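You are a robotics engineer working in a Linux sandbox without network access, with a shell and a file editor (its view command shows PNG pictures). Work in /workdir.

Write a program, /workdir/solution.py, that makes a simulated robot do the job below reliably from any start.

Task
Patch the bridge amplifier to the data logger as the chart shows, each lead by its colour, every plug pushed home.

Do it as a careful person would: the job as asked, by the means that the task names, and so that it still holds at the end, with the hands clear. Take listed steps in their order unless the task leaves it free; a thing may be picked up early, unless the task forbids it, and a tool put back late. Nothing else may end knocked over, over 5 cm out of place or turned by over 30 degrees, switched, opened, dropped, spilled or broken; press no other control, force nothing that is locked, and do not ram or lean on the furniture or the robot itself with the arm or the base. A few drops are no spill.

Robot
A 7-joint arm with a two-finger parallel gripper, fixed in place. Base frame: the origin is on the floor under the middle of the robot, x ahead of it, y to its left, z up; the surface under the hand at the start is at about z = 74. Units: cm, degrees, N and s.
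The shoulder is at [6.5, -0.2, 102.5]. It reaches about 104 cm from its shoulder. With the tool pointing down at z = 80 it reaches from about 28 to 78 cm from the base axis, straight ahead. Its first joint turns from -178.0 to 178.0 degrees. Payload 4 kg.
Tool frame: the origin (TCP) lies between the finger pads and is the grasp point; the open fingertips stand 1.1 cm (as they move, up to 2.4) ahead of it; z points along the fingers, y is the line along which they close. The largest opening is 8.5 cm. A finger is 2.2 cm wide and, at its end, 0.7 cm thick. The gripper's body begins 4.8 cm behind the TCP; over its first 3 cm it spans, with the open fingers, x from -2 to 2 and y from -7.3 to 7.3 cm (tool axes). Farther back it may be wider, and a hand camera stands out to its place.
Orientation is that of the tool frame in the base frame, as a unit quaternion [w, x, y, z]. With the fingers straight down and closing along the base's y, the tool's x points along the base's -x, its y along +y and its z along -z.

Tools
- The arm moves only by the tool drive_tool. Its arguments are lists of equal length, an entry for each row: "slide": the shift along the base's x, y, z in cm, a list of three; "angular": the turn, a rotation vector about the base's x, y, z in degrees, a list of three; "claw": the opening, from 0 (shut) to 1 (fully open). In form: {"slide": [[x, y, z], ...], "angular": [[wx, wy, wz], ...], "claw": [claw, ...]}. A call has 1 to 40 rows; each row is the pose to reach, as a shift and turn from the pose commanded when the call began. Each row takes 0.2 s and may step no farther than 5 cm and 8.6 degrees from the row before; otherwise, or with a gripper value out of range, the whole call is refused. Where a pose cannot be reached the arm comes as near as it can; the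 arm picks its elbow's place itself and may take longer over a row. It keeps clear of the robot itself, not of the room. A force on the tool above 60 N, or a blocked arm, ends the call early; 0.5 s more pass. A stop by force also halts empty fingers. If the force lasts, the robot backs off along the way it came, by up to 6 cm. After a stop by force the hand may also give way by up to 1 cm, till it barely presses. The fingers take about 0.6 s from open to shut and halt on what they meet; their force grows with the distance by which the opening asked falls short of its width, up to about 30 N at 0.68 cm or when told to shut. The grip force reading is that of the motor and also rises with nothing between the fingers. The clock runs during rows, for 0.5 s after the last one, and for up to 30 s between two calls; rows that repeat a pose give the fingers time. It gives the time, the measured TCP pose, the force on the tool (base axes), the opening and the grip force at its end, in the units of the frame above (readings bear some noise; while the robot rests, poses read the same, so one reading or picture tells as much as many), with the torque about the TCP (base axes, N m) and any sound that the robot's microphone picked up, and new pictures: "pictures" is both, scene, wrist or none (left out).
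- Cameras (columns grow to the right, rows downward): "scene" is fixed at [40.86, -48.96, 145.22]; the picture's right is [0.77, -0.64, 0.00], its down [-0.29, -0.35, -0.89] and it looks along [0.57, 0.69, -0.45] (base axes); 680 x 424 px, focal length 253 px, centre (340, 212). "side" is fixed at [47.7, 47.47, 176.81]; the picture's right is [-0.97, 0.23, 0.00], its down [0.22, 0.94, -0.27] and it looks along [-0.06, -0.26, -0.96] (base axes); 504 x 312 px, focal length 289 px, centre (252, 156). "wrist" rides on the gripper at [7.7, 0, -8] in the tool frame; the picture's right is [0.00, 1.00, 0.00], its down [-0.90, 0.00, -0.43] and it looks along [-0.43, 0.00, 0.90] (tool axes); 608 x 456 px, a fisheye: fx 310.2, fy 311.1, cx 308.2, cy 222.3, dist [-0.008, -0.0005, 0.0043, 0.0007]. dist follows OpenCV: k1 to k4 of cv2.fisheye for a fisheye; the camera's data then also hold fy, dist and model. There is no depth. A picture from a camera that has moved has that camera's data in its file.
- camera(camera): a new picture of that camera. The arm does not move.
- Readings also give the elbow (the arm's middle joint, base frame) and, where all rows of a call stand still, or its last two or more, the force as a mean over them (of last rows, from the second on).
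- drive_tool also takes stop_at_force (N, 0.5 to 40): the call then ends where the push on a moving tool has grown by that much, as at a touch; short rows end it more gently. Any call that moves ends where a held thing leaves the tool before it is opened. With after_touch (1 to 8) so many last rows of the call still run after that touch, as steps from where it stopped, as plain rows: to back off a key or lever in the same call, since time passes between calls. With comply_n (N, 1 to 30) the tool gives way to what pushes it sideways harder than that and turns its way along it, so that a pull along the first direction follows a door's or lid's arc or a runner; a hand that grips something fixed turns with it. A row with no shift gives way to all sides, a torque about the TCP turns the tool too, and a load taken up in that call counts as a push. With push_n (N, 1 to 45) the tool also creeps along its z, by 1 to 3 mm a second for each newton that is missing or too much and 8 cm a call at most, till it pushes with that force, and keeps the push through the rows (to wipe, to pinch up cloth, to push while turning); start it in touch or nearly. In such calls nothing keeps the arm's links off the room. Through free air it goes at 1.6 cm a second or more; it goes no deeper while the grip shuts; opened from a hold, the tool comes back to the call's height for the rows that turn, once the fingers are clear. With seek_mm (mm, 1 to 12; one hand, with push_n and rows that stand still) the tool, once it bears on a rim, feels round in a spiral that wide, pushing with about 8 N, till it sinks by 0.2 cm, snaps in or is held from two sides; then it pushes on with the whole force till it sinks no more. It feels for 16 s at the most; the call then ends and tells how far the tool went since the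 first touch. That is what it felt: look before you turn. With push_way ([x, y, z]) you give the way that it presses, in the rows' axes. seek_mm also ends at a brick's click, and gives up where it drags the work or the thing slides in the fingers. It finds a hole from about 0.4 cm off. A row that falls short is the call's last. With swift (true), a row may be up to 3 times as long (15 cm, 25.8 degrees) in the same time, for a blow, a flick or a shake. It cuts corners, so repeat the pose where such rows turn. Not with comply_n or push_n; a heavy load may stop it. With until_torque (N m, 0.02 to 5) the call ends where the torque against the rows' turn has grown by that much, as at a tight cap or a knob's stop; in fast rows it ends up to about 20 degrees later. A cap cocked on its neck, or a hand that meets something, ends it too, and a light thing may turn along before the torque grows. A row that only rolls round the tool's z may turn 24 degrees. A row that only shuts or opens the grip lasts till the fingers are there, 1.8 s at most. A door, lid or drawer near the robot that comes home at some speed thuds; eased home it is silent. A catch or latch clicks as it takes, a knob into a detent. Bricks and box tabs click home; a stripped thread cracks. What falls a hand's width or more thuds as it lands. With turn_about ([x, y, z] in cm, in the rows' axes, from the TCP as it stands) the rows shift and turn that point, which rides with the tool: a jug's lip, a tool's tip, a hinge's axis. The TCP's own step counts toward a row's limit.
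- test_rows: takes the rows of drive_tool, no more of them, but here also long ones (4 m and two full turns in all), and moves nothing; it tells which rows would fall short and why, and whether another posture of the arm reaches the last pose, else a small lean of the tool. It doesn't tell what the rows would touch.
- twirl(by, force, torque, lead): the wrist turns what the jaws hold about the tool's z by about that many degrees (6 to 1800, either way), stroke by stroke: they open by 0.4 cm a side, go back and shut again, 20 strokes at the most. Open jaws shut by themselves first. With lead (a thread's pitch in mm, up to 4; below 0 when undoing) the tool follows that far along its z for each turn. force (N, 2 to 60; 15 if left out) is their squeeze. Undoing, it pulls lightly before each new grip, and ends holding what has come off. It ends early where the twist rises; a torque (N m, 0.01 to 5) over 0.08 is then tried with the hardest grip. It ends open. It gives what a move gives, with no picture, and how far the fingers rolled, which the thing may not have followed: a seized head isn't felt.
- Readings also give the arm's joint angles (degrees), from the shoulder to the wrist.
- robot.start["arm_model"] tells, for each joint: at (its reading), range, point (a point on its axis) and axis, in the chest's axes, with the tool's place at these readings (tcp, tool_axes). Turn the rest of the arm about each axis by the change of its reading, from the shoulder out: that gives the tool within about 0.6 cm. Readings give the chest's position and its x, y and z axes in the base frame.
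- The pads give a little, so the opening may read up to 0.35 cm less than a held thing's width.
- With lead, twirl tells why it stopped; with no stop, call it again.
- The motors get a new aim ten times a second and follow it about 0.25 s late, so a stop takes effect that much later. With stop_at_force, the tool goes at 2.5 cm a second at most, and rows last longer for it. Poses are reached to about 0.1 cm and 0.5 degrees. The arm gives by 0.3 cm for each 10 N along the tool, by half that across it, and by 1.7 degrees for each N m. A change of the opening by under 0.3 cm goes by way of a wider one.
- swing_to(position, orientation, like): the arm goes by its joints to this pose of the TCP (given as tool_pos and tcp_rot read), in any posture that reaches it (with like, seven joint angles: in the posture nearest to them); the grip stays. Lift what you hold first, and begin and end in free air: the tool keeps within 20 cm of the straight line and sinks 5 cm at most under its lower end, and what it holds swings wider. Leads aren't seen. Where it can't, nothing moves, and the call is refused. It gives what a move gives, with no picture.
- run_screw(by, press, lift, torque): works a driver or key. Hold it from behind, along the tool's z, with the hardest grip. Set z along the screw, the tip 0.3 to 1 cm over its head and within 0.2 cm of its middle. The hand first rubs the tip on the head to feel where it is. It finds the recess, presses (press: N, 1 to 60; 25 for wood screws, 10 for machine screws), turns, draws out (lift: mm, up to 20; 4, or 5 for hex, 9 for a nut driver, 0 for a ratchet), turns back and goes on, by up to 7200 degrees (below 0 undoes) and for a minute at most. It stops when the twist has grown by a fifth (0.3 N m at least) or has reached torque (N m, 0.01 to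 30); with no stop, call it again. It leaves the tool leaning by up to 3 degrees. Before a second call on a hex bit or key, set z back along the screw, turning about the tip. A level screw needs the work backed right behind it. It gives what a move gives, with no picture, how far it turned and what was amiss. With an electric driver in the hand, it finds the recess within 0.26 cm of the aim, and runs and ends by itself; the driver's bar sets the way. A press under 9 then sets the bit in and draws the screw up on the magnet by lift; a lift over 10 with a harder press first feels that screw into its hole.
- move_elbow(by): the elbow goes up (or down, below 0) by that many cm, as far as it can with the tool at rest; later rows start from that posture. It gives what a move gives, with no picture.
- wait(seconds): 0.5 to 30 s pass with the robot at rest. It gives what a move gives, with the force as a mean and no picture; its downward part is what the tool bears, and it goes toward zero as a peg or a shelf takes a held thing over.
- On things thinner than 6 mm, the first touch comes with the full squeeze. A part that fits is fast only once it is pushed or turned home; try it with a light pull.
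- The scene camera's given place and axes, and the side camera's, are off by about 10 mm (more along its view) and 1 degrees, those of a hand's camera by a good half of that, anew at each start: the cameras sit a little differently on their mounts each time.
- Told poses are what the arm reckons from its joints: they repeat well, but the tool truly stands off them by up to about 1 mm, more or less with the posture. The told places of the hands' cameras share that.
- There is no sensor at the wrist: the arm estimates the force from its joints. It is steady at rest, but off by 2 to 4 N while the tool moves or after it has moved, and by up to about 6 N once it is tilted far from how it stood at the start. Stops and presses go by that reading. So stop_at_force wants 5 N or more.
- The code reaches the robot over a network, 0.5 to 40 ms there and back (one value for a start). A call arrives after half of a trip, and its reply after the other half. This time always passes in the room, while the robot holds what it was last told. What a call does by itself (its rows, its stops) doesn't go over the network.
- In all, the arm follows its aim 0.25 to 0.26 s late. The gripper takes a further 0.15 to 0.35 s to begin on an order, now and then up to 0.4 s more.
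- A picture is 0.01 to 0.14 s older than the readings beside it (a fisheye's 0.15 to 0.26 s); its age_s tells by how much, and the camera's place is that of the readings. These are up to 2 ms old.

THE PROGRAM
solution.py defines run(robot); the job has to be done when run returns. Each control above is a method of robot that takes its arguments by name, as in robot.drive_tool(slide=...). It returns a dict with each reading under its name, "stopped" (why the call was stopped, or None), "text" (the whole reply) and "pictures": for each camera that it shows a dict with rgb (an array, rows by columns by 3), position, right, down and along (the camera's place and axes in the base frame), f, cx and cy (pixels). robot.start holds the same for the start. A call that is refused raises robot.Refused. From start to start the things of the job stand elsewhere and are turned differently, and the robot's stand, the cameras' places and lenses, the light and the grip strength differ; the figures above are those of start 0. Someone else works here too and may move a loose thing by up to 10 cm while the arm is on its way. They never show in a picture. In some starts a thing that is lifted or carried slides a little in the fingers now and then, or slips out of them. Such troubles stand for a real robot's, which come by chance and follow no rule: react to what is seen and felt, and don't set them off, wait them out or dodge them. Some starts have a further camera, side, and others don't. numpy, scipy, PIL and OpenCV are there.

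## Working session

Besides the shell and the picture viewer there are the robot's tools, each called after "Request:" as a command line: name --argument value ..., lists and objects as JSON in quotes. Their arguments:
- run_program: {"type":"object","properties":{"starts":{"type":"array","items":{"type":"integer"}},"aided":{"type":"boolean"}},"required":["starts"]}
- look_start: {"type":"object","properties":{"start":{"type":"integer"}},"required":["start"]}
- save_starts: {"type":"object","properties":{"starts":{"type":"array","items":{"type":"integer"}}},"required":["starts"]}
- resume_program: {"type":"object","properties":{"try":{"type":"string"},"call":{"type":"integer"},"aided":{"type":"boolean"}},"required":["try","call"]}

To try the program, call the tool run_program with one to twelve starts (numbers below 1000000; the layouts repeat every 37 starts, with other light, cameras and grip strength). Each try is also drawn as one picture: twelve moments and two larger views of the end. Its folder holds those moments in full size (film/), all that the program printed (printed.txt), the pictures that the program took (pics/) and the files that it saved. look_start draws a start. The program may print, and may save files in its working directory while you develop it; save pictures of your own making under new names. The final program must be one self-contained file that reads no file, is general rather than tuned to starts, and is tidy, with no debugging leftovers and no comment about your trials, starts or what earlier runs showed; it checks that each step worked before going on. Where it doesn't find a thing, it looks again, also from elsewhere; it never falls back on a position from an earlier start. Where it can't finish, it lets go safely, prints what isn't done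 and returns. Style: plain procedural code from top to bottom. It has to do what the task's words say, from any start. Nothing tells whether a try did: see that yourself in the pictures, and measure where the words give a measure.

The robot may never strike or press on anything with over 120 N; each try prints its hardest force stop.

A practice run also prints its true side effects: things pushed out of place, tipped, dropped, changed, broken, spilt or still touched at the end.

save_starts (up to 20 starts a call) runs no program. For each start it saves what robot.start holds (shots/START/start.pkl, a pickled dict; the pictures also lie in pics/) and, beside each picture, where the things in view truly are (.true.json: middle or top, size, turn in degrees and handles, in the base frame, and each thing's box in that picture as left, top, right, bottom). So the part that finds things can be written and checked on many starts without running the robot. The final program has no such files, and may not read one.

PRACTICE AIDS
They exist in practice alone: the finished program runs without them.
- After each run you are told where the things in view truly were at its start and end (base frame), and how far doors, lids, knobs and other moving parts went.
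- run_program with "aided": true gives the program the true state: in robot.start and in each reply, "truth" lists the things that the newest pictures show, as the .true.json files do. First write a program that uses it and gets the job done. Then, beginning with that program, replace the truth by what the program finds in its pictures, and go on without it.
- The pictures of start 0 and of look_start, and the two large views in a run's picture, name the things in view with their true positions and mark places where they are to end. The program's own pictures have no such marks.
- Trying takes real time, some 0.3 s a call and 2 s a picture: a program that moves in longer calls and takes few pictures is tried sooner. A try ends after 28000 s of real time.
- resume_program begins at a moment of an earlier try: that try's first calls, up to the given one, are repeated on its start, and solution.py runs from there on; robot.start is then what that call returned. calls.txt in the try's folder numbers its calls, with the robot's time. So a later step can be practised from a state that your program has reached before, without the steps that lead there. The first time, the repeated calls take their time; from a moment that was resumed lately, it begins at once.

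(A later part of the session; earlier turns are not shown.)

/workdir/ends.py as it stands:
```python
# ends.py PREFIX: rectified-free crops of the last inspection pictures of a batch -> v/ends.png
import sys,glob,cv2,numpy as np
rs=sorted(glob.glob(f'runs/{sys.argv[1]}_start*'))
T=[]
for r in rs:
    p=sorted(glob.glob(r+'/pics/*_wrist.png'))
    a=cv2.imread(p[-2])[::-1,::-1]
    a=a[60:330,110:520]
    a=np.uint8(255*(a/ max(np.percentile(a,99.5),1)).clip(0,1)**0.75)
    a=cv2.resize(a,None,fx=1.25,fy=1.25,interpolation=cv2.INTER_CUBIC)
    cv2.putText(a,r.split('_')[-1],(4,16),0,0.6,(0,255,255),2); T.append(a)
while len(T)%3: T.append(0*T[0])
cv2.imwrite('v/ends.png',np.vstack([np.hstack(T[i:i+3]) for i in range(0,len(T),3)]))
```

View /workdir/v/ends.png

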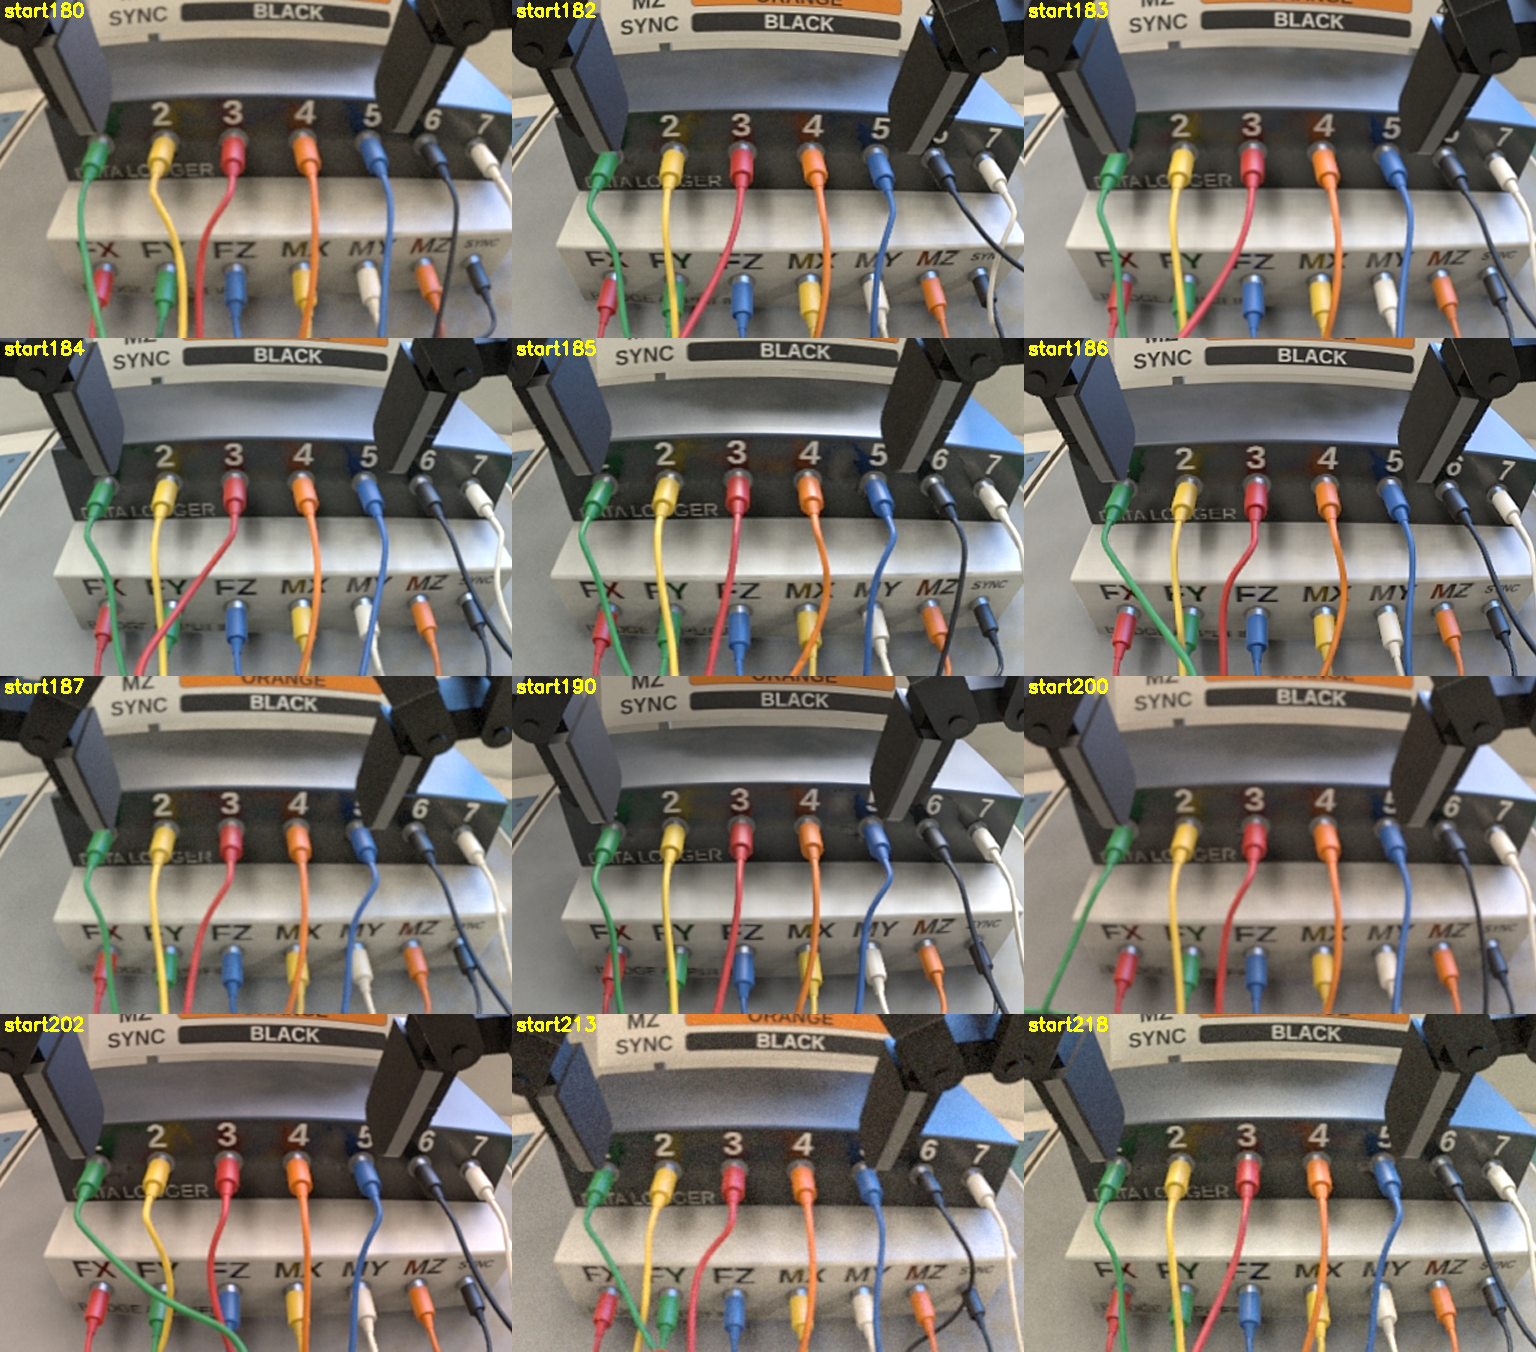

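View /workdir/runs/024_start182/film.png

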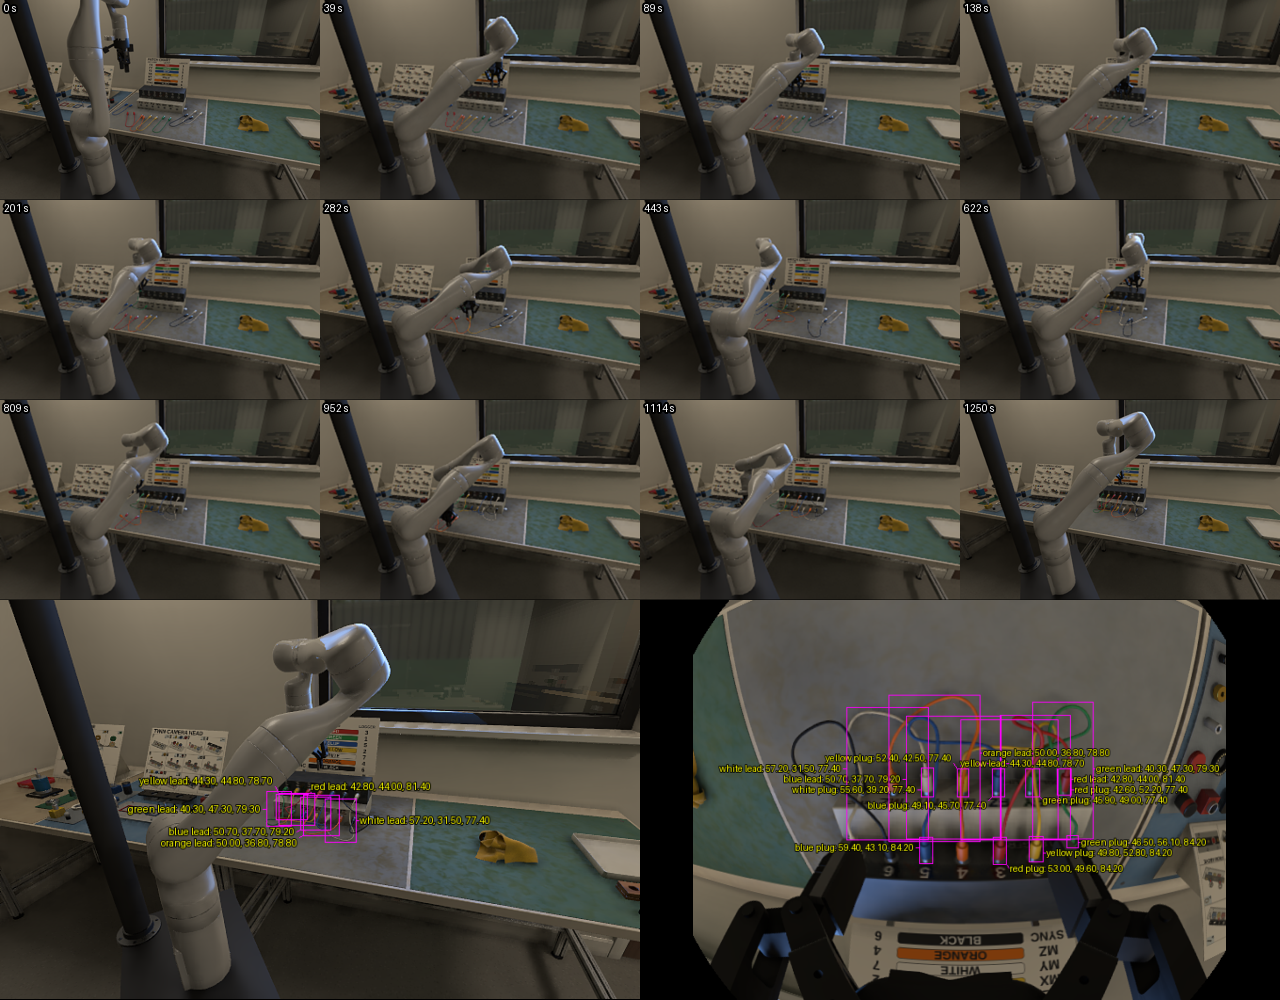

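Request:
run_program --starts '[3703,7407,11108,14809,18510,22211,25912,29613,33314,37016,40718,44420]'

```text
start 3703: the program ran to its end; ended at 861 s after 329 calls; force stops 0; side effects: none; picture: runs/025_start3703/film.png
truly, at the start (base frame, cm): red lead middle [25.3, 61.6, 74.3]; red plug middle [26.2, 72.0, 74.7], turned 138.0 degrees; red plug middle [29.6, 68.9, 74.7], turned 138.0 degrees; green lead middle [39.9, 30.8, 74.3]; green plug middle [44.8, 39.7, 74.7], turned 138.0 degrees; green plug middle [48.2, 36.6, 74.7], turned 138.0 degrees; blue lead middle [12.6, 57.3, 74.3]; blue plug middle [20.0, 64.3, 74.7], turned 120.0 degrees; blue plug middle [22.3, 60.4, 74.7], turned 120.0 degrees; yellow lead middle [31.8, 36.1, 74.5]; yellow plug middle [38.2, 44.1, 74.7], turned 131.0 degrees; yellow plug middle [41.0, 40.6, 74.7], turned 129.0 degrees; white lead middle [56.8, 26.8, 74.3]; white plug middle [62.9, 35.1, 74.7], turned 126.0 degrees; white plug middle [65.7, 31.4, 74.7], turned 126.0 degrees; orange lead middle [31.9, 42.8, 74.3]
truly, at the end (base frame, cm): red lead middle [36.1, 50.9, 80.1]; red plug middle [45.9, 56.7, 84.2], turned 135.0 degrees; red plug middle [35.5, 59.3, 77.4], turned 135.0 degrees; green lead middle [35.6, 52.0, 79.6]; green plug middle [38.8, 56.1, 77.4], turned 134.0 degrees; green plug middle [39.5, 63.1, 84.2], turned 137.0 degrees; blue lead middle [41.4, 44.5, 80.5]; blue plug middle [52.4, 50.2, 84.2], turned 134.0 degrees; blue plug middle [42.0, 52.8, 77.4], turned 135.0 degrees; yellow lead middle [37.3, 52.1, 78.5]; yellow plug middle [45.3, 49.6, 77.4], turned 134.0 degrees; yellow plug middle [42.7, 59.9, 84.2], turned 135.0 degrees; white lead middle [49.4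, 37.1, 79.5]; white plug middle [48.5, 46.3, 77.3], turned 135.0 degrees; white plug middle [58.9, 43.7, 84.2], turned 134.0 degrees; orange lead middle [42.7, 43.5, 79.7]
chart: red 1 to 3, green 2 to 1, blue 3 to 5, yellow 4 to 2, white 5 to 7, orange 6 to 4, black 7 to 6
all seven leads are patched

start 7407: the program ran to its end; ended at 912 s after 348 calls; force stops 0; side effects: none; picture: runs/025_start7407/film.png
truly, at the start (base frame, cm): red lead middle [17.4, 49.4, 74.3]; red plug middle [23.0, 57.9, 74.7], turned 133.0 degrees; red plug middle [26.2, 54.6, 74.7], turned 133.0 degrees; green lead middle [25.7, 28.0, 74.3]; green plug middle [32.4, 35.6, 74.7], turned 125.0 degrees; green plug middle [35.1, 31.9, 74.7], turned 125.0 degrees; blue lead middle [4.2, 54.3, 74.3]; blue plug middle [12.5, 60.1, 74.7], turned 112.0 degrees; blue plug middle [14.2, 55.8, 74.7], turned 112.0 degrees; yellow lead middle [36.2, 30.0, 74.6]; yellow plug middle [39.0, 39.4, 74.7], turned 156.0 degrees; yellow plug middle [43.2, 37.5, 74.7], turned 156.0 degrees; white lead middle [62.6, 17.3, 74.3]; white plug middle [62.6, 27.4, 74.7], turned 167.0 degrees; white plug middle [67.0, 26.4, 74.7], turned 167.0 degrees; orange lead middle [26.6, 37.6, 74.3]
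truly, at the end (base frame, cm): red lead middle [33.8, 47.3, 79.1]; red plug middle [42.4, 53.1, 84.2], turned 135.0 degrees; red plug middle [32.0, 55.8, 77.4], turned 135.0 degrees; green lead middle [28.1, 51.5, 81.5]; green plug middle [35.2, 52.5, 77.4], turned 134.0 degrees; green plug middle [35.9, 59.7, 84.2], turned 135.0 degrees; blue lead middle [39.7, 40.7, 80.2]; blue plug middle [48.9, 46.7, 84.2], turned 135.0 degrees; blue plug middle [38.5, 49.3, 77.4], turned 135.0 degrees; yellow lead middle [34.3, 47.7, 79.2]; yellow plug middle [41.7, 46.0, 77.4], turned 134.0 degrees; yellow plug middle [39.2, 56.4, 84.3], turned 136.0 degrees; white lead middle [45.6, 33.7, 79.3]; white plug middle [45.0, 42.8, 77.4], turned 135.0 degrees; white plug middle [55.4, 40.1, 84.2], turned 135.0 degrees; orange lead middle [39.6, 40.7, 78.1]
chart: red 1 to 3, green 2 to 1, blue 3 to 5, yellow 4 to 2, white 5 to 7, orange 6 to 4, black 7 to 6
all seven leads are patched

start 11108: the program ran to its end; ended at 767 s after 291 calls; force stops 0; side effects: none; picture: runs/025_start11108/film.png
truly, at the start (base frame, cm): red lead middle [11.4, 50.7, 74.3]; red plug middle [17.0, 59.2, 74.7], turned 134.0 degrees; red plug middle [20.1, 55.8, 74.7], turned 134.0 degrees; green lead middle [28.6, 30.2, 74.3]; green plug middle [35.6, 37.6, 74.7], turned 123.0 degrees; green plug middle [38.2, 33.8, 74.7], turned 124.0 degrees; blue lead middle [3.9, 61.8, 74.3]; blue plug middle [12.6, 67.1, 74.7], turned 109.0 degrees; blue plug middle [14.0, 62.7, 74.7], turned 109.0 degrees; yellow lead middle [24.2, 39.4, 74.3]; yellow plug middle [30.9, 47.1, 74.7], turned 126.0 degrees; yellow plug middle [33.6, 43.3, 74.7], turned 126.0 degrees; white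 lead middle [45.4, 13.4, 74.3]; white plug middle [48.4, 23.1, 74.7], turned 150.0 degrees; white plug middle [52.4, 20.8, 74.7], turned 150.0 degrees; orange lead middle [15.3, 41.3, 74.3]
truly, at the end (base frame, cm): red lead middle [30.3, 51.4, 78.9]; red plug middle [38.8, 56.7, 84.2], turned 134.0 degrees; red plug middle [28.5, 59.3, 77.4], turned 135.0 degrees; green lead middle [24.4, 55.5, 81.1]; green plug middle [31.7, 56.1, 77.4], turned 135.0 degrees; green plug middle [32.4, 63.2, 84.2], turned 135.0 degrees; blue lead middle [34.8, 44.8, 81.9]; blue plug middle [45.4, 50.2, 84.2], turned 135.0 degrees; blue plug middle [35.0, 52.8, 77.4], turned 135.0 degrees; yellow lead middle [29.4, 51.1, 78.7]; yellow plug middle [35.6, 59.9, 84.2], turned 134.0 degrees; yellow plug middle [38.2, 49.6, 77.4], turned 134.0 degrees; white lead middle [42.1, 37.3, 79.3]; white plug middle [41.5, 46.3, 77.4], turned 135.0 degrees; white plug middle [51.9, 43.7, 84.2], turned 135.0 degrees; orange lead middle [35.8, 43.7, 78.9]
chart: red 1 to 3, green 2 to 1, blue 3 to 5, yellow 4 to 2, white 5 to 7, orange 6 to 4, black 7 to 6
all seven leads are patched

start 14809: the program ran to its end; ended at 848 s after 323 calls; force stops 0; side effects: none; picture: runs/025_start14809/film.png
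truly, at the start (base frame, cm): red lead middle [20.0, 48.8, 74.3]; red plug middle [26.0, 57.1, 74.7], turned 131.0 degrees; red plug middle [29.0, 53.6, 74.7], turned 131.0 degrees; green lead middle [37.7, 12.5, 74.4]; green plug middle [42.2, 21.7, 74.7], turned 139.0 degrees; green plug middle [46.0, 18.5, 74.7], turned 140.0 degrees; blue lead middle [13.4, 40.4, 74.4]; blue plug middle [19.6, 48.5, 74.7], turned 130.0 degrees; blue plug middle [22.5, 45.0, 74.7], turned 130.0 degrees; yellow lead middle [38.5, 22.6, 74.3]; yellow plug middle [39.3, 32.7, 74.7], turned 162.0 degrees; yellow plug middle [43.7, 31.2, 74.7], turned 163.0 degrees; white lead middle [64.6, 9.9, 74.3]; white plug middle [64.6, 20.1, 74.7], turned 166.0 degrees; white plug middle [69.1, 19.0, 74.7], turned 167.0 degrees; orange lead middle [22.4, 33.0, 74.3]
truly, at the end (base frame, cm): red lead middle [35.2, 36.8, 80.1]; red plug middle [45.9, 42.5, 84.2], turned 135.0 degrees; red plug middle [35.6, 45.2, 77.4], turned 135.0 degrees; green lead middle [33.2, 39.4, 81.1]; green plug middle [38.8, 41.9, 77.4], turned 134.0 degrees; green plug middle [39.4, 49.0, 84.3], turned 135.0 degrees; blue lead middle [42.8, 30.2, 80.6]; blue plug middle [52.5, 36.0, 84.2], turned 135.0 degrees; blue plug middle [42.1, 38.7, 77.4], turned 135.0 degrees; yellow lead middle [36.1, 36.1, 79.5]; yellow plug middle [42.7, 45.7, 84.1], turned 137.0 degrees; yellow plug middle [45.3, 35.4, 77.4], turned 134.0 degrees; white lead middle [49.3, 23.1, 79.1]; white plug middle [48.6, 32.2, 77.4], turned 135.0 degrees; white plug middle [59.0, 29.5, 84.2], turned 135.0 degrees; orange lead middle [43.2, 29.6, 78.3]
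chart: red 1 to 3, green 2 to 1, blue 3 to 5, yellow 4 to 2, white 5 to 7, orange 6 to 4, black 7 to 6
all seven leads are patched

start 18510: the program ran to its end; ended at 930 s after 347 calls; force stops 0; side effects: none; picture: runs/025_start18510/film.png
truly, at the start (base frame, cm): red lead middle [15.1, 28.0, 74.3]; red plug middle [20.1, 36.8, 74.7], turned 137.0 degrees; red plug middle [23.5, 33.7, 74.7], turned 138.0 degrees; green lead middle [36.0, 19.1, 74.3]; green plug middle [39.8, 28.6, 74.7], turned 145.0 degrees; green plug middle [43.6, 26.0, 74.7], turned 145.0 degrees; blue lead middle [18.2, 56.7, 74.3]; blue plug middle [27.3, 61.5, 74.7], turned 105.0 degrees; blue plug middle [28.4, 57.0, 74.7], turned 105.0 degrees; yellow lead middle [29.6, 27.9, 74.3]; yellow plug middle [35.6, 36.1, 74.7], turned 131.0 degrees; yellow plug middle [38.6, 32.7, 74.7], turned 131.0 degrees; white lead middle [48.1, 8.5, 74.5]; white plug middle [56.3, 14.4, 74.7], turned 113.0 degrees; white plug middle [58.3, 10.3, 74.7], turned 112.0 degrees; orange lead middle [15.9, 44.2, 74.3]
truly, at the end (base frame, cm): red lead middle [32.3, 40.1, 79.9]; red plug middle [32.0, 48.7, 77.4], turned 135.0 degrees; red plug middle [42.4, 46.1, 84.2], turned 134.0 degrees; green lead middle [33.0, 41.4, 80.2]; green plug middle [35.2, 45.5, 77.4], turned 134.0 degrees; green plug middle [35.9, 52.6, 84.2], turned 136.0 degrees; blue lead middle [39.6, 34.3, 80.2]; blue plug middle [48.9, 39.6, 84.2], turned 135.0 degrees; blue plug middle [38.5, 42.2, 77.4], turned 135.0 degrees; yellow lead middle [33.8, 41.6, 78.4]; yellow plug middle [41.7, 39.0, 77.4], turned 134.0 degrees; yellow plug middle [39.1, 49.4, 84.2], turned 134.0 degrees; white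 lead middle [45.6, 27.0, 79.8]; white plug middle [45.0, 35.7, 77.4], turned 135.0 degrees; white plug middle [55.4, 33.1, 84.2], turned 134.0 degrees; orange lead middle [39.5, 33.8, 78.0]
chart: red 1 to 3, green 2 to 1, blue 3 to 5, yellow 4 to 2, white 5 to 7, orange 6 to 4, black 7 to 6
all seven leads are patched

start 22211: the program ran to its end; ended at 890 s after 338 calls; force stops 0; side effects: none; picture: runs/025_start22211/film.png
truly, at the start (base frame, cm): red lead middle [20.3, 42.9, 74.3]; red plug middle [28.5, 48.9, 74.7], turned 113.0 degrees; red plug middle [30.3, 44.7, 74.7], turned 113.0 degrees; green lead middle [38.9, 18.2, 74.3]; green plug middle [44.9, 26.4, 74.7], turned 131.0 degrees; green plug middle [47.9, 22.9, 74.7], turned 131.0 degrees; blue lead middle [12.3, 41.7, 74.5]; blue plug middle [16.5, 51.0, 74.7], turned 142.0 degrees; blue plug middle [20.1, 48.1, 74.7], turned 142.0 degrees; yellow lead middle [34.2, 27.2, 74.3]; yellow plug middle [41.2, 34.7, 74.7], turned 124.0 degrees; yellow plug middle [43.7, 30.9, 74.7], turned 124.0 degrees; white lead middle [60.1, 4.8, 74.3]; white plug middle [64.1, 14.2, 74.7], turned 143.0 degrees; white plug middle [67.8, 11.4, 74.7], turned 143.0 degrees; orange lead middle [23.0, 26.1, 74.3]
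truly, at the end (base frame, cm): red lead middle [36.0, 36.8, 80.9]; red plug middle [45.9, 42.5, 84.2], turned 135.0 degrees; red plug middle [35.5, 45.2, 77.4], turned 135.0 degrees; green lead middle [33.5, 42.9, 78.4]; green plug middle [38.8, 41.9, 77.4], turned 135.0 degrees; green plug middle [39.4, 49.0, 84.2], turned 135.0 degrees; blue lead middle [42.3, 30.3, 81.3]; blue plug middle [52.4, 36.0, 84.2], turned 135.0 degrees; blue plug middle [42.0, 38.6, 77.4], turned 135.0 degrees; yellow lead middle [36.7, 36.6, 78.6]; yellow plug middle [42.6, 45.8, 84.2], turned 134.0 degrees; yellow plug middle [45.3, 35.4, 77.4], turned 135.0 degrees; white lead middle [49.2, 23.2, 79.1]; white plug middle [48.6, 32.1, 77.4], turned 135.0 degrees; white plug middle [58.9, 29.5, 84.2], turned 135.0 degrees; orange lead middle [42.9, 29.7, 78.7]
chart: red 1 to 3, green 2 to 1, blue 3 to 5, yellow 4 to 2, white 5 to 7, orange 6 to 4, black 7 to 6
all seven leads are patched

start 25912: the program ran to its end; ended at 840 s after 312 calls; force stops 0; side effects: none; picture: runs/025_start25912/film.png
truly, at the start (base frame, cm): red lead middle [13.4, 43.8, 74.3]; red plug middle [22.0, 49.4, 74.7], turned 110.0 degrees; red plug middle [23.5, 45.0, 74.7], turned 110.0 degrees; green lead middle [44.1, 24.7, 74.3]; green plug middle [48.0, 34.1, 74.7], turned 145.0 degrees; green plug middle [51.7, 31.4, 74.7], turned 145.0 degrees; blue lead middle [21.3, 51.3, 74.5]; blue plug middle [26.5, 60.0, 74.7], turned 133.0 degrees; blue plug middle [29.7, 56.6, 74.7], turned 133.0 degrees; yellow lead middle [36.5, 32.1, 74.3]; yellow plug middle [40.2, 41.6, 74.7], turned 146.0 degrees; yellow plug middle [44.0, 39.0, 74.7], turned 146.0 degrees; white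 lead middle [52.3, 10.4, 74.3]; white plug middle [56.4, 19.7, 74.7], turned 143.0 degrees; white plug middle [60.1, 16.9, 74.7], turned 143.0 degrees; orange lead middle [23.8, 35.9, 74.3]
truly, at the end (base frame, cm): red lead middle [35.9, 43.7, 80.7]; red plug middle [45.9, 49.6, 84.2], turned 135.0 degrees; red plug middle [35.6, 52.2, 77.4], turned 135.0 degrees; green lead middle [36.1, 45.0, 81.6]; green plug middle [38.8, 49.0, 77.4], turned 135.0 degrees; green plug middle [39.4, 56.1, 84.2], turned 135.0 degrees; blue lead middle [42.4, 37.4, 80.8]; blue plug middle [52.4, 43.1, 84.3], turned 136.0 degrees; blue plug middle [42.1, 45.7, 77.4], turned 136.0 degrees; yellow lead middle [37.0, 43.9, 79.6]; yellow plug middle [45.3, 42.5, 77.4], turned 135.0 degrees; yellow plug middle [42.7, 52.8, 84.2], turned 137.0 degrees; white lead middle [49.2, 30.2, 79.1]; white plug middle [48.6, 39.2, 77.4], turned 135.0 degrees; white plug middle [59.0, 36.6, 84.2], turned 135.0 degrees; orange lead middle [43.2, 37.0, 78.1]
chart: red 1 to 3, green 2 to 1, blue 3 to 5, yellow 4 to 2, white 5 to 7, orange 6 to 4, black 7 to 6
all seven leads are patched

start 29613: the program ran to its end; ended at 1154 s after 456 calls; force stops 0; side effects: none; picture: runs/025_start29613/film.png
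truly, at the start (base frame, cm): red lead middle [17.3, 38.9, 74.3]; red plug middle [22.5, 47.6, 74.7], turned 136.0 degrees; red plug middle [25.8, 44.4, 74.7], turned 136.0 degrees; green lead middle [39.5, 27.9, 74.3]; green plug middle [47.1, 34.6, 74.7], turned 118.0 degrees; green plug middle [49.4, 30.6, 74.7], turned 118.0 degrees; blue lead middle [18.1, 52.0, 74.3]; blue plug middle [27.2, 56.5, 74.7], turned 104.0 degrees; blue plug middle [28.3, 52.1, 74.7], turned 104.0 degrees; yellow lead middle [32.4, 26.8, 74.5]; yellow plug middle [36.3, 36.2, 74.7], turned 144.0 degrees; yellow plug middle [40.1, 33.5, 74.7], turned 144.0 degrees; white lead middle [55.6, 20.0, 74.3]; white plug middle [61.6, 28.6, 74.7], turned 108.0 degrees; white plug middle [63.1, 24.2, 74.7], turned 109.0 degrees; orange lead middle [27.4, 41.6, 74.3]
truly, at the end (base frame, cm): red lead middle [36.7, 43.7, 80.0]; red plug middle [45.9, 49.6, 84.2], turned 135.0 degrees; red plug middle [35.5, 52.2, 77.4], turned 135.0 degrees; green lead middle [34.6, 45.4, 80.6]; green plug middle [38.8, 49.0, 77.4], turned 135.0 degrees; green plug middle [39.4, 56.1, 84.2], turned 135.0 degrees; blue lead middle [43.1, 38.1, 78.9]; blue plug middle [52.4, 43.1, 84.2], turned 135.0 degrees; blue plug middle [42.1, 45.7, 77.4], turned 135.0 degrees; yellow lead middle [38.0, 44.8, 78.7]; yellow plug middle [45.3, 42.5, 77.4], turned 135.0 degrees; yellow plug middle [42.7, 52.8, 84.3], turned 136.0 degrees; white lead middle [51.4, 29.9, 79.1]; white plug middle [48.6, 39.2, 77.4], turned 135.0 degrees; white plug middle [59.0, 36.6, 84.2], turned 135.0 degrees; orange lead middle [42.6, 37.2, 78.8]
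chart: red 1 to 3, green 2 to 1, blue 3 to 5, yellow 4 to 2, white 5 to 7, orange 6 to 4, black 7 to 6
all seven leads are patched

start 33314: the program ran to its end; ended at 968 s after 367 calls; force stops 0; side effects: none; picture: runs/025_start33314/film.png
truly, at the start (base frame, cm): red lead middle [24.6, 50.6, 74.7]; red plug middle [26.7, 60.8, 74.7], turned 141.0 degrees; red plug middle [30.3, 58.0, 74.7], turned 141.0 degrees; green lead middle [38.9, 12.5, 74.3]; green plug middle [41.3, 22.4, 74.7], turned 153.0 degrees; green plug middle [45.4, 20.4, 74.7], turned 153.0 degrees; blue lead middle [13.9, 48.7, 74.3]; blue plug middle [22.7, 53.7, 74.7], turned 106.0 degrees; blue plug middle [24.0, 49.3, 74.7], turned 107.0 degrees; yellow lead middle [37.4, 21.7, 74.3]; yellow plug middle [38.7, 31.7, 74.7], turned 162.0 degrees; yellow plug middle [43.1, 30.3, 74.7], turned 162.0 degrees; white lead middle [57.0, 16.2, 74.3]; white plug middle [64.6, 23.0, 74.7], turned 119.0 degrees; white plug middle [66.8, 18.9, 74.7], turned 119.0 degrees; orange lead middle [22.9, 34.2, 74.3]
truly, at the end (base frame, cm): red lead middle [38.4, 37.6, 78.1]; red plug middle [45.9, 42.5, 84.3], turned 135.0 degrees; red plug middle [35.5, 45.2, 77.4], turned 135.0 degrees; green lead middle [33.8, 43.1, 78.2]; green plug middle [38.8, 41.9, 77.4], turned 135.0 degrees; green plug middle [39.4, 49.0, 84.2], turned 135.0 degrees; blue lead middle [42.2, 30.3, 81.3]; blue plug middle [52.4, 36.0, 84.2], turned 135.0 degrees; blue plug middle [42.1, 38.6, 77.4], turned 135.0 degrees; yellow lead middle [37.0, 37.7, 78.8]; yellow plug middle [45.3, 35.4, 77.4], turned 135.0 degrees; yellow plug middle [42.6, 45.8, 84.2], turned 134.0 degrees; white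 lead middle [49.2, 23.2, 79.1]; white plug middle [48.6, 32.2, 77.4], turned 135.0 degrees; white plug middle [59.0, 29.5, 84.2], turned 135.0 degrees; orange lead middle [42.9, 29.8, 78.6]
chart: red 1 to 3, green 2 to 1, blue 3 to 5, yellow 4 to 2, white 5 to 7, orange 6 to 4, black 7 to 6
all seven leads are patched

start 37016: the program ran to its end; ended at 957 s after 363 calls; force stops 0; side effects: none; picture: runs/025_start37016/film.png
truly, at the start (base frame, cm): red lead middle [44.4, 32.1, 74.3]; red plug middle [54.5, 32.7, 74.7], turned 81.0 degrees; red plug middle [53.8, 28.2, 74.7], turned 81.0 degrees; green lead middle [33.4, -8.8, 74.3]; green plug middle [42.2, -3.7, 74.7], turned 107.0 degrees; green plug middle [43.5, -8.2, 74.7], turned 107.0 degrees; blue lead middle [37.2, 25.6, 74.3]; blue plug middle [47.3, 26.7, 74.7], turned 83.0 degrees; blue plug middle [46.8, 22.1, 74.7], turned 83.0 degrees; yellow lead middle [33.0, 2.5, 74.3]; yellow plug middle [42.5, 6.2, 74.7], turned 98.0 degrees; yellow plug middle [43.2, 1.6, 74.7], turned 98.0 degrees; white lead middle [38.7, -26.4, 74.3]; white plug middle [48.3, -23.1, 74.7], turned 96.0 degrees; white plug middle [48.8, -27.6, 74.7], turned 96.0 degrees; orange lead middle [31.8, 10.6, 74.3]
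truly, at the end (base frame, cm): red lead middle [46.6, 10.3, 80.5]; red plug middle [57.6, 7.6, 84.2], turned 90.0 degrees; red plug middle [52.1, 16.8, 77.4], turned 90.0 degrees; green lead middle [47.1, 15.4, 78.8]; green plug middle [52.1, 12.2, 77.4], turned 90.0 degrees; green plug middle [57.5, 16.8, 84.2], turned 91.0 degrees; blue lead middle [47.4, 1.2, 79.0]; blue plug middle [57.5, -1.5, 84.2], turned 89.0 degrees; blue plug middle [52.1, 7.6, 77.4], turned 91.0 degrees; yellow lead middle [47.2, 9.7, 78.4]; yellow plug middle [57.5, 12.2, 84.2], turned 90.0 degrees; yellow plug middle [52.1, 3.0, 77.4], turned 90.0 degrees; white lead middle [46.3, -8.2, 80.0]; white plug middle [52.1, -1.6, 77.4], turned 90.0 degrees; white plug middle [57.6, -10.8, 84.3], turned 89.0 degrees; orange lead middle [46.5, 1.3, 78.9]
chart: red 1 to 3, green 2 to 1, blue 3 to 5, yellow 4 to 2, white 5 to 7, orange 6 to 4, black 7 to 6
all seven leads are patched

start 40718: the program ran to its end; ended at 1186 s after 445 calls; force stops 0; side effects: none; picture: runs/025_start40718/film.png
truly, at the start (base frame, cm): red lead middle [49.5, -14.6, 74.3]; red plug middle [59.1, -18.0, 74.7], turned 57.0 degrees; red plug middle [56.6, -21.9, 74.7], turned 57.0 degrees; green lead middle [34.2, -31.9, 74.3]; green plug middle [41.7, -38.8, 74.7], turned 34.0 degrees; green plug middle [37.9, -41.4, 74.7], turned 34.0 degrees; blue lead middle [62.4, -17.9, 74.3]; blue plug middle [70.7, -21.6, 74.7], turned 71.0 degrees; blue plug middle [69.2, -25.9, 74.7], turned 71.0 degrees; yellow lead middle [43.9, -20.3, 74.9]; yellow plug middle [46.6, -29.1, 74.7], turned -156.0 degrees; yellow plug middle [43.0, -30.3, 74.7], turned 172.0 degrees; white lead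 middle [21.2, -45.0, 74.3]; white plug middle [27.2, -53.4, 74.7], turned 19.0 degrees; white plug middle [22.8, -54.9, 74.7], turned 26.0 degrees; orange lead middle [41.4, -19.5, 74.3]
truly, at the end (base frame, cm): red lead middle [51.9, -30.5, 78.5]; red plug middle [56.7, -38.8, 84.2], turned 44.0 degrees; red plug middle [59.3, -28.5, 77.4], turned 45.0 degrees; green lead middle [56.9, -27.3, 78.4]; green plug middle [56.0, -31.7, 77.4], turned 45.0 degrees; green plug middle [63.1, -32.3, 84.2], turned 45.0 degrees; blue lead middle [44.6, -35.8, 81.6]; blue plug middle [50.2, -45.4, 84.2], turned 45.0 degrees; blue plug middle [52.8, -35.0, 77.4], turned 46.0 degrees; yellow lead middle [52.0, -30.1, 78.5]; yellow plug middle [59.9, -35.6, 84.1], turned -129.0 degrees; yellow plug middle [49.5, -38.2, 77.4], turned -135.0 degrees; white lead middle [37.3, -42.2, 79.0]; white plug middle [46.3, -41.5, 77.4], turned 45.0 degrees; white plug middle [43.7, -51.9, 84.2], turned 45.0 degrees; orange lead middle [44.6, -36.6, 78.1]
chart: red 1 to 3, green 2 to 1, blue 3 to 5, yellow 4 to 2, white 5 to 7, orange 6 to 4, black 7 to 6
all seven leads are patched

start 44420: the program ran to its end; ended at 937 s after 350 calls; force stops 0; side effects: none; picture: runs/025_start44420/film.png
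truly, at the start (base frame, cm): red lead middle [29.9, 45.9, 74.3]; red plug middle [35.0, 54.6, 74.7], turned 136.0 degrees; red plug middle [38.4, 51.5, 74.7], turned 137.0 degrees; green lead middle [41.9, 23.0, 74.3]; green plug middle [49.6, 29.6, 74.7], turned 118.0 degrees; green plug middle [51.7, 25.5, 74.7], turned 118.0 degrees; blue lead middle [22.2, 51.0, 74.3]; blue plug middle [26.8, 60.0, 74.7], turned 140.0 degrees; blue plug middle [30.3, 57.0, 74.7], turned 140.0 degrees; yellow lead middle [40.4, 32.6, 74.3]; yellow plug middle [47.3, 40.1, 74.7], turned 123.0 degrees; yellow plug middle [49.8, 36.3, 74.7], turned 123.0 degrees; white lead middle [61.1, 17.6, 74.3]; white plug middle [68.1, 25.4, 74.7], turned 105.0 degrees; white plug middle [69.2, 21.0, 74.7], turned 105.0 degrees; orange lead middle [30.3, 31.7, 74.3]
truly, at the end (base frame, cm): red lead middle [42.8, 43.9, 81.3]; red plug middle [53.0, 49.6, 84.2], turned 135.0 degrees; red plug middle [42.6, 52.2, 77.4], turned 135.0 degrees; green lead middle [40.1, 47.9, 79.0]; green plug middle [45.9, 49.0, 77.4], turned 135.0 degrees; green plug middle [46.5, 56.1, 84.2], turned 135.0 degrees; blue lead middle [50.3, 37.0, 80.3]; blue plug middle [59.5, 43.1, 84.3], turned 135.0 degrees; blue plug middle [49.1, 45.7, 77.4], turned 136.0 degrees; yellow lead middle [44.3, 43.9, 78.1]; yellow plug middle [49.8, 52.9, 84.3], turned 136.0 degrees; yellow plug middle [52.4, 42.5, 77.4], turned 135.0 degrees; white lead middle [59.0, 32.0, 77.4]; white plug middle [55.6, 39.2, 77.4], turned 135.0 degrees; white plug middle [65.9, 36.5, 84.1], turned 134.0 degrees; orange lead middle [50.6, 37.4, 78.0]
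chart: red 1 to 3, green 2 to 1, blue 3 to 5, yellow 4 to 2, white 5 to 7, orange 6 to 4, black 7 to 6
all seven leads are patched
```

```bash
cd /workdir && python ends.py 025; cmp solution.py runs/025_start3703/solution.py && cmp solution.py runs/024_start180/solution.py && echo same; grep -n "open(\|pickle\|truth\|#dev" solution.py; wc -l solution.py
```

```text
same
1304 solution.py
```

View /workdir/v/ends.png

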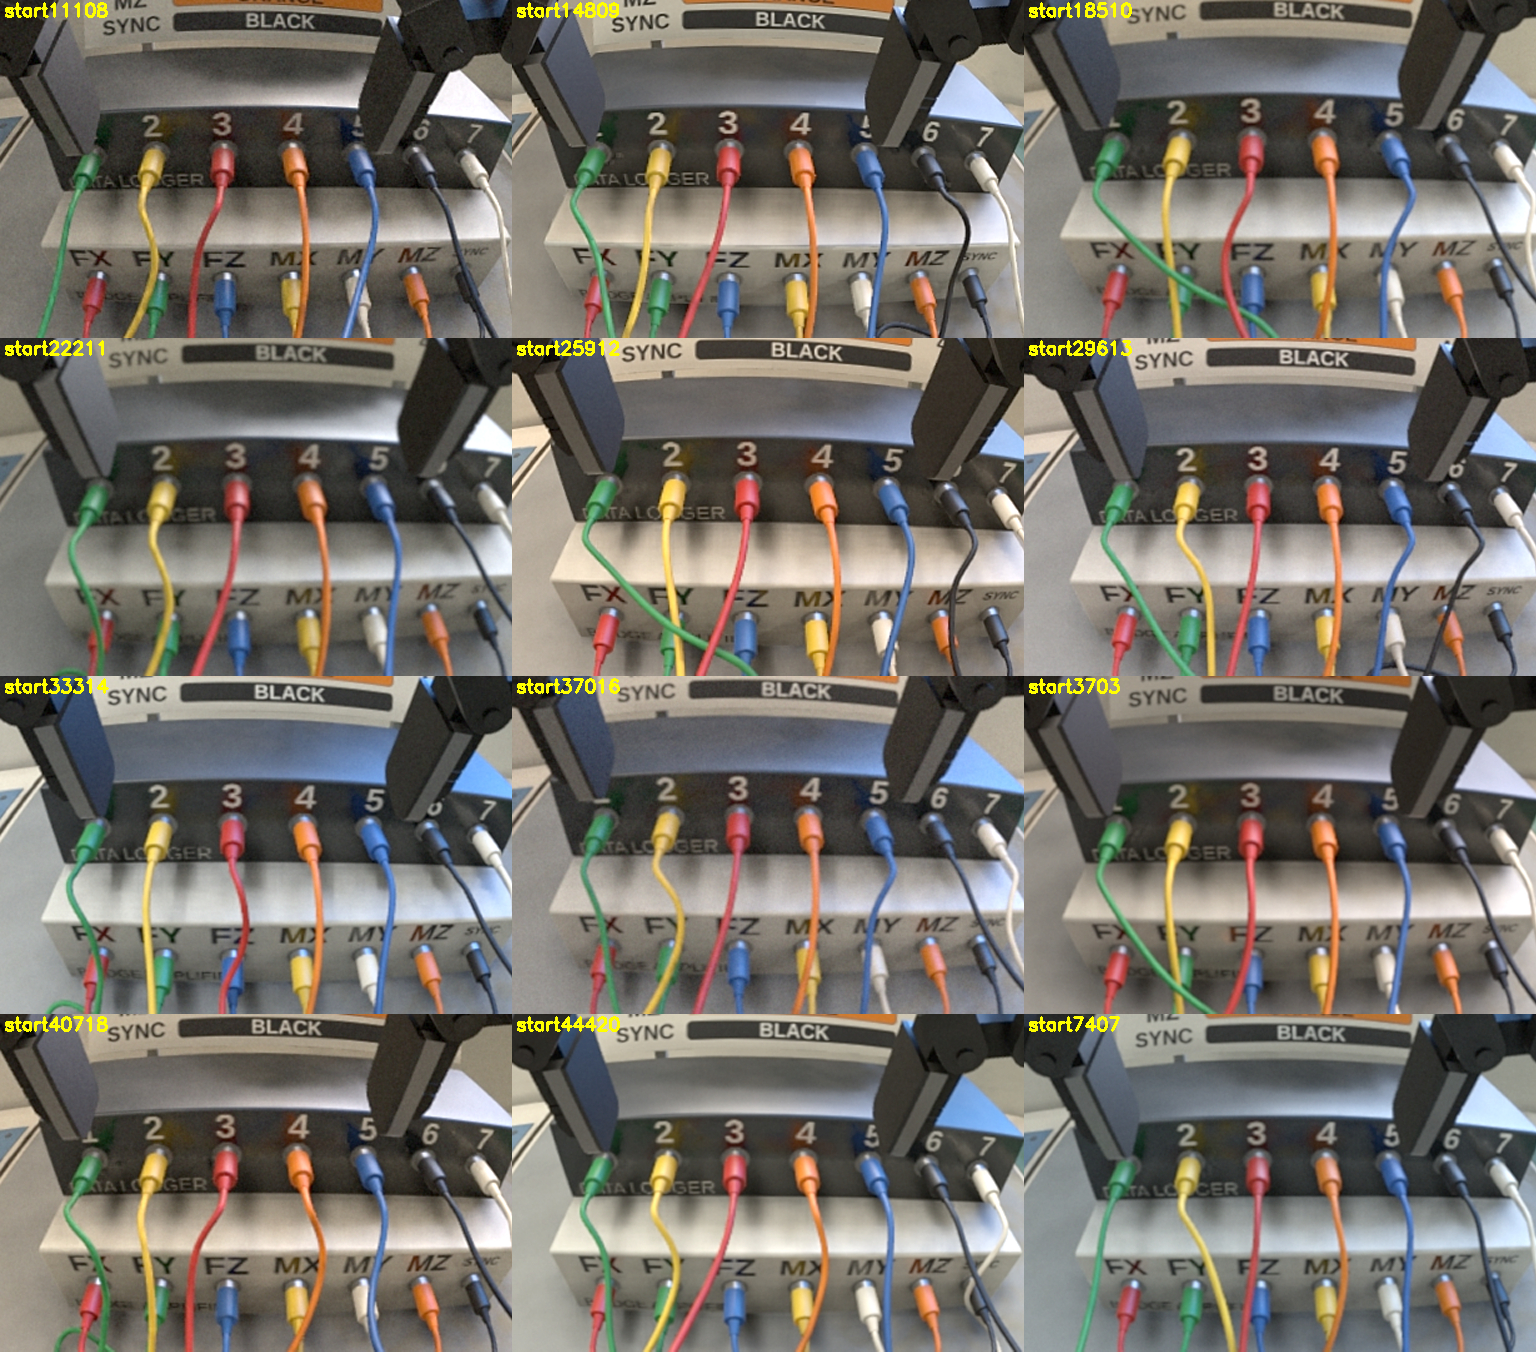

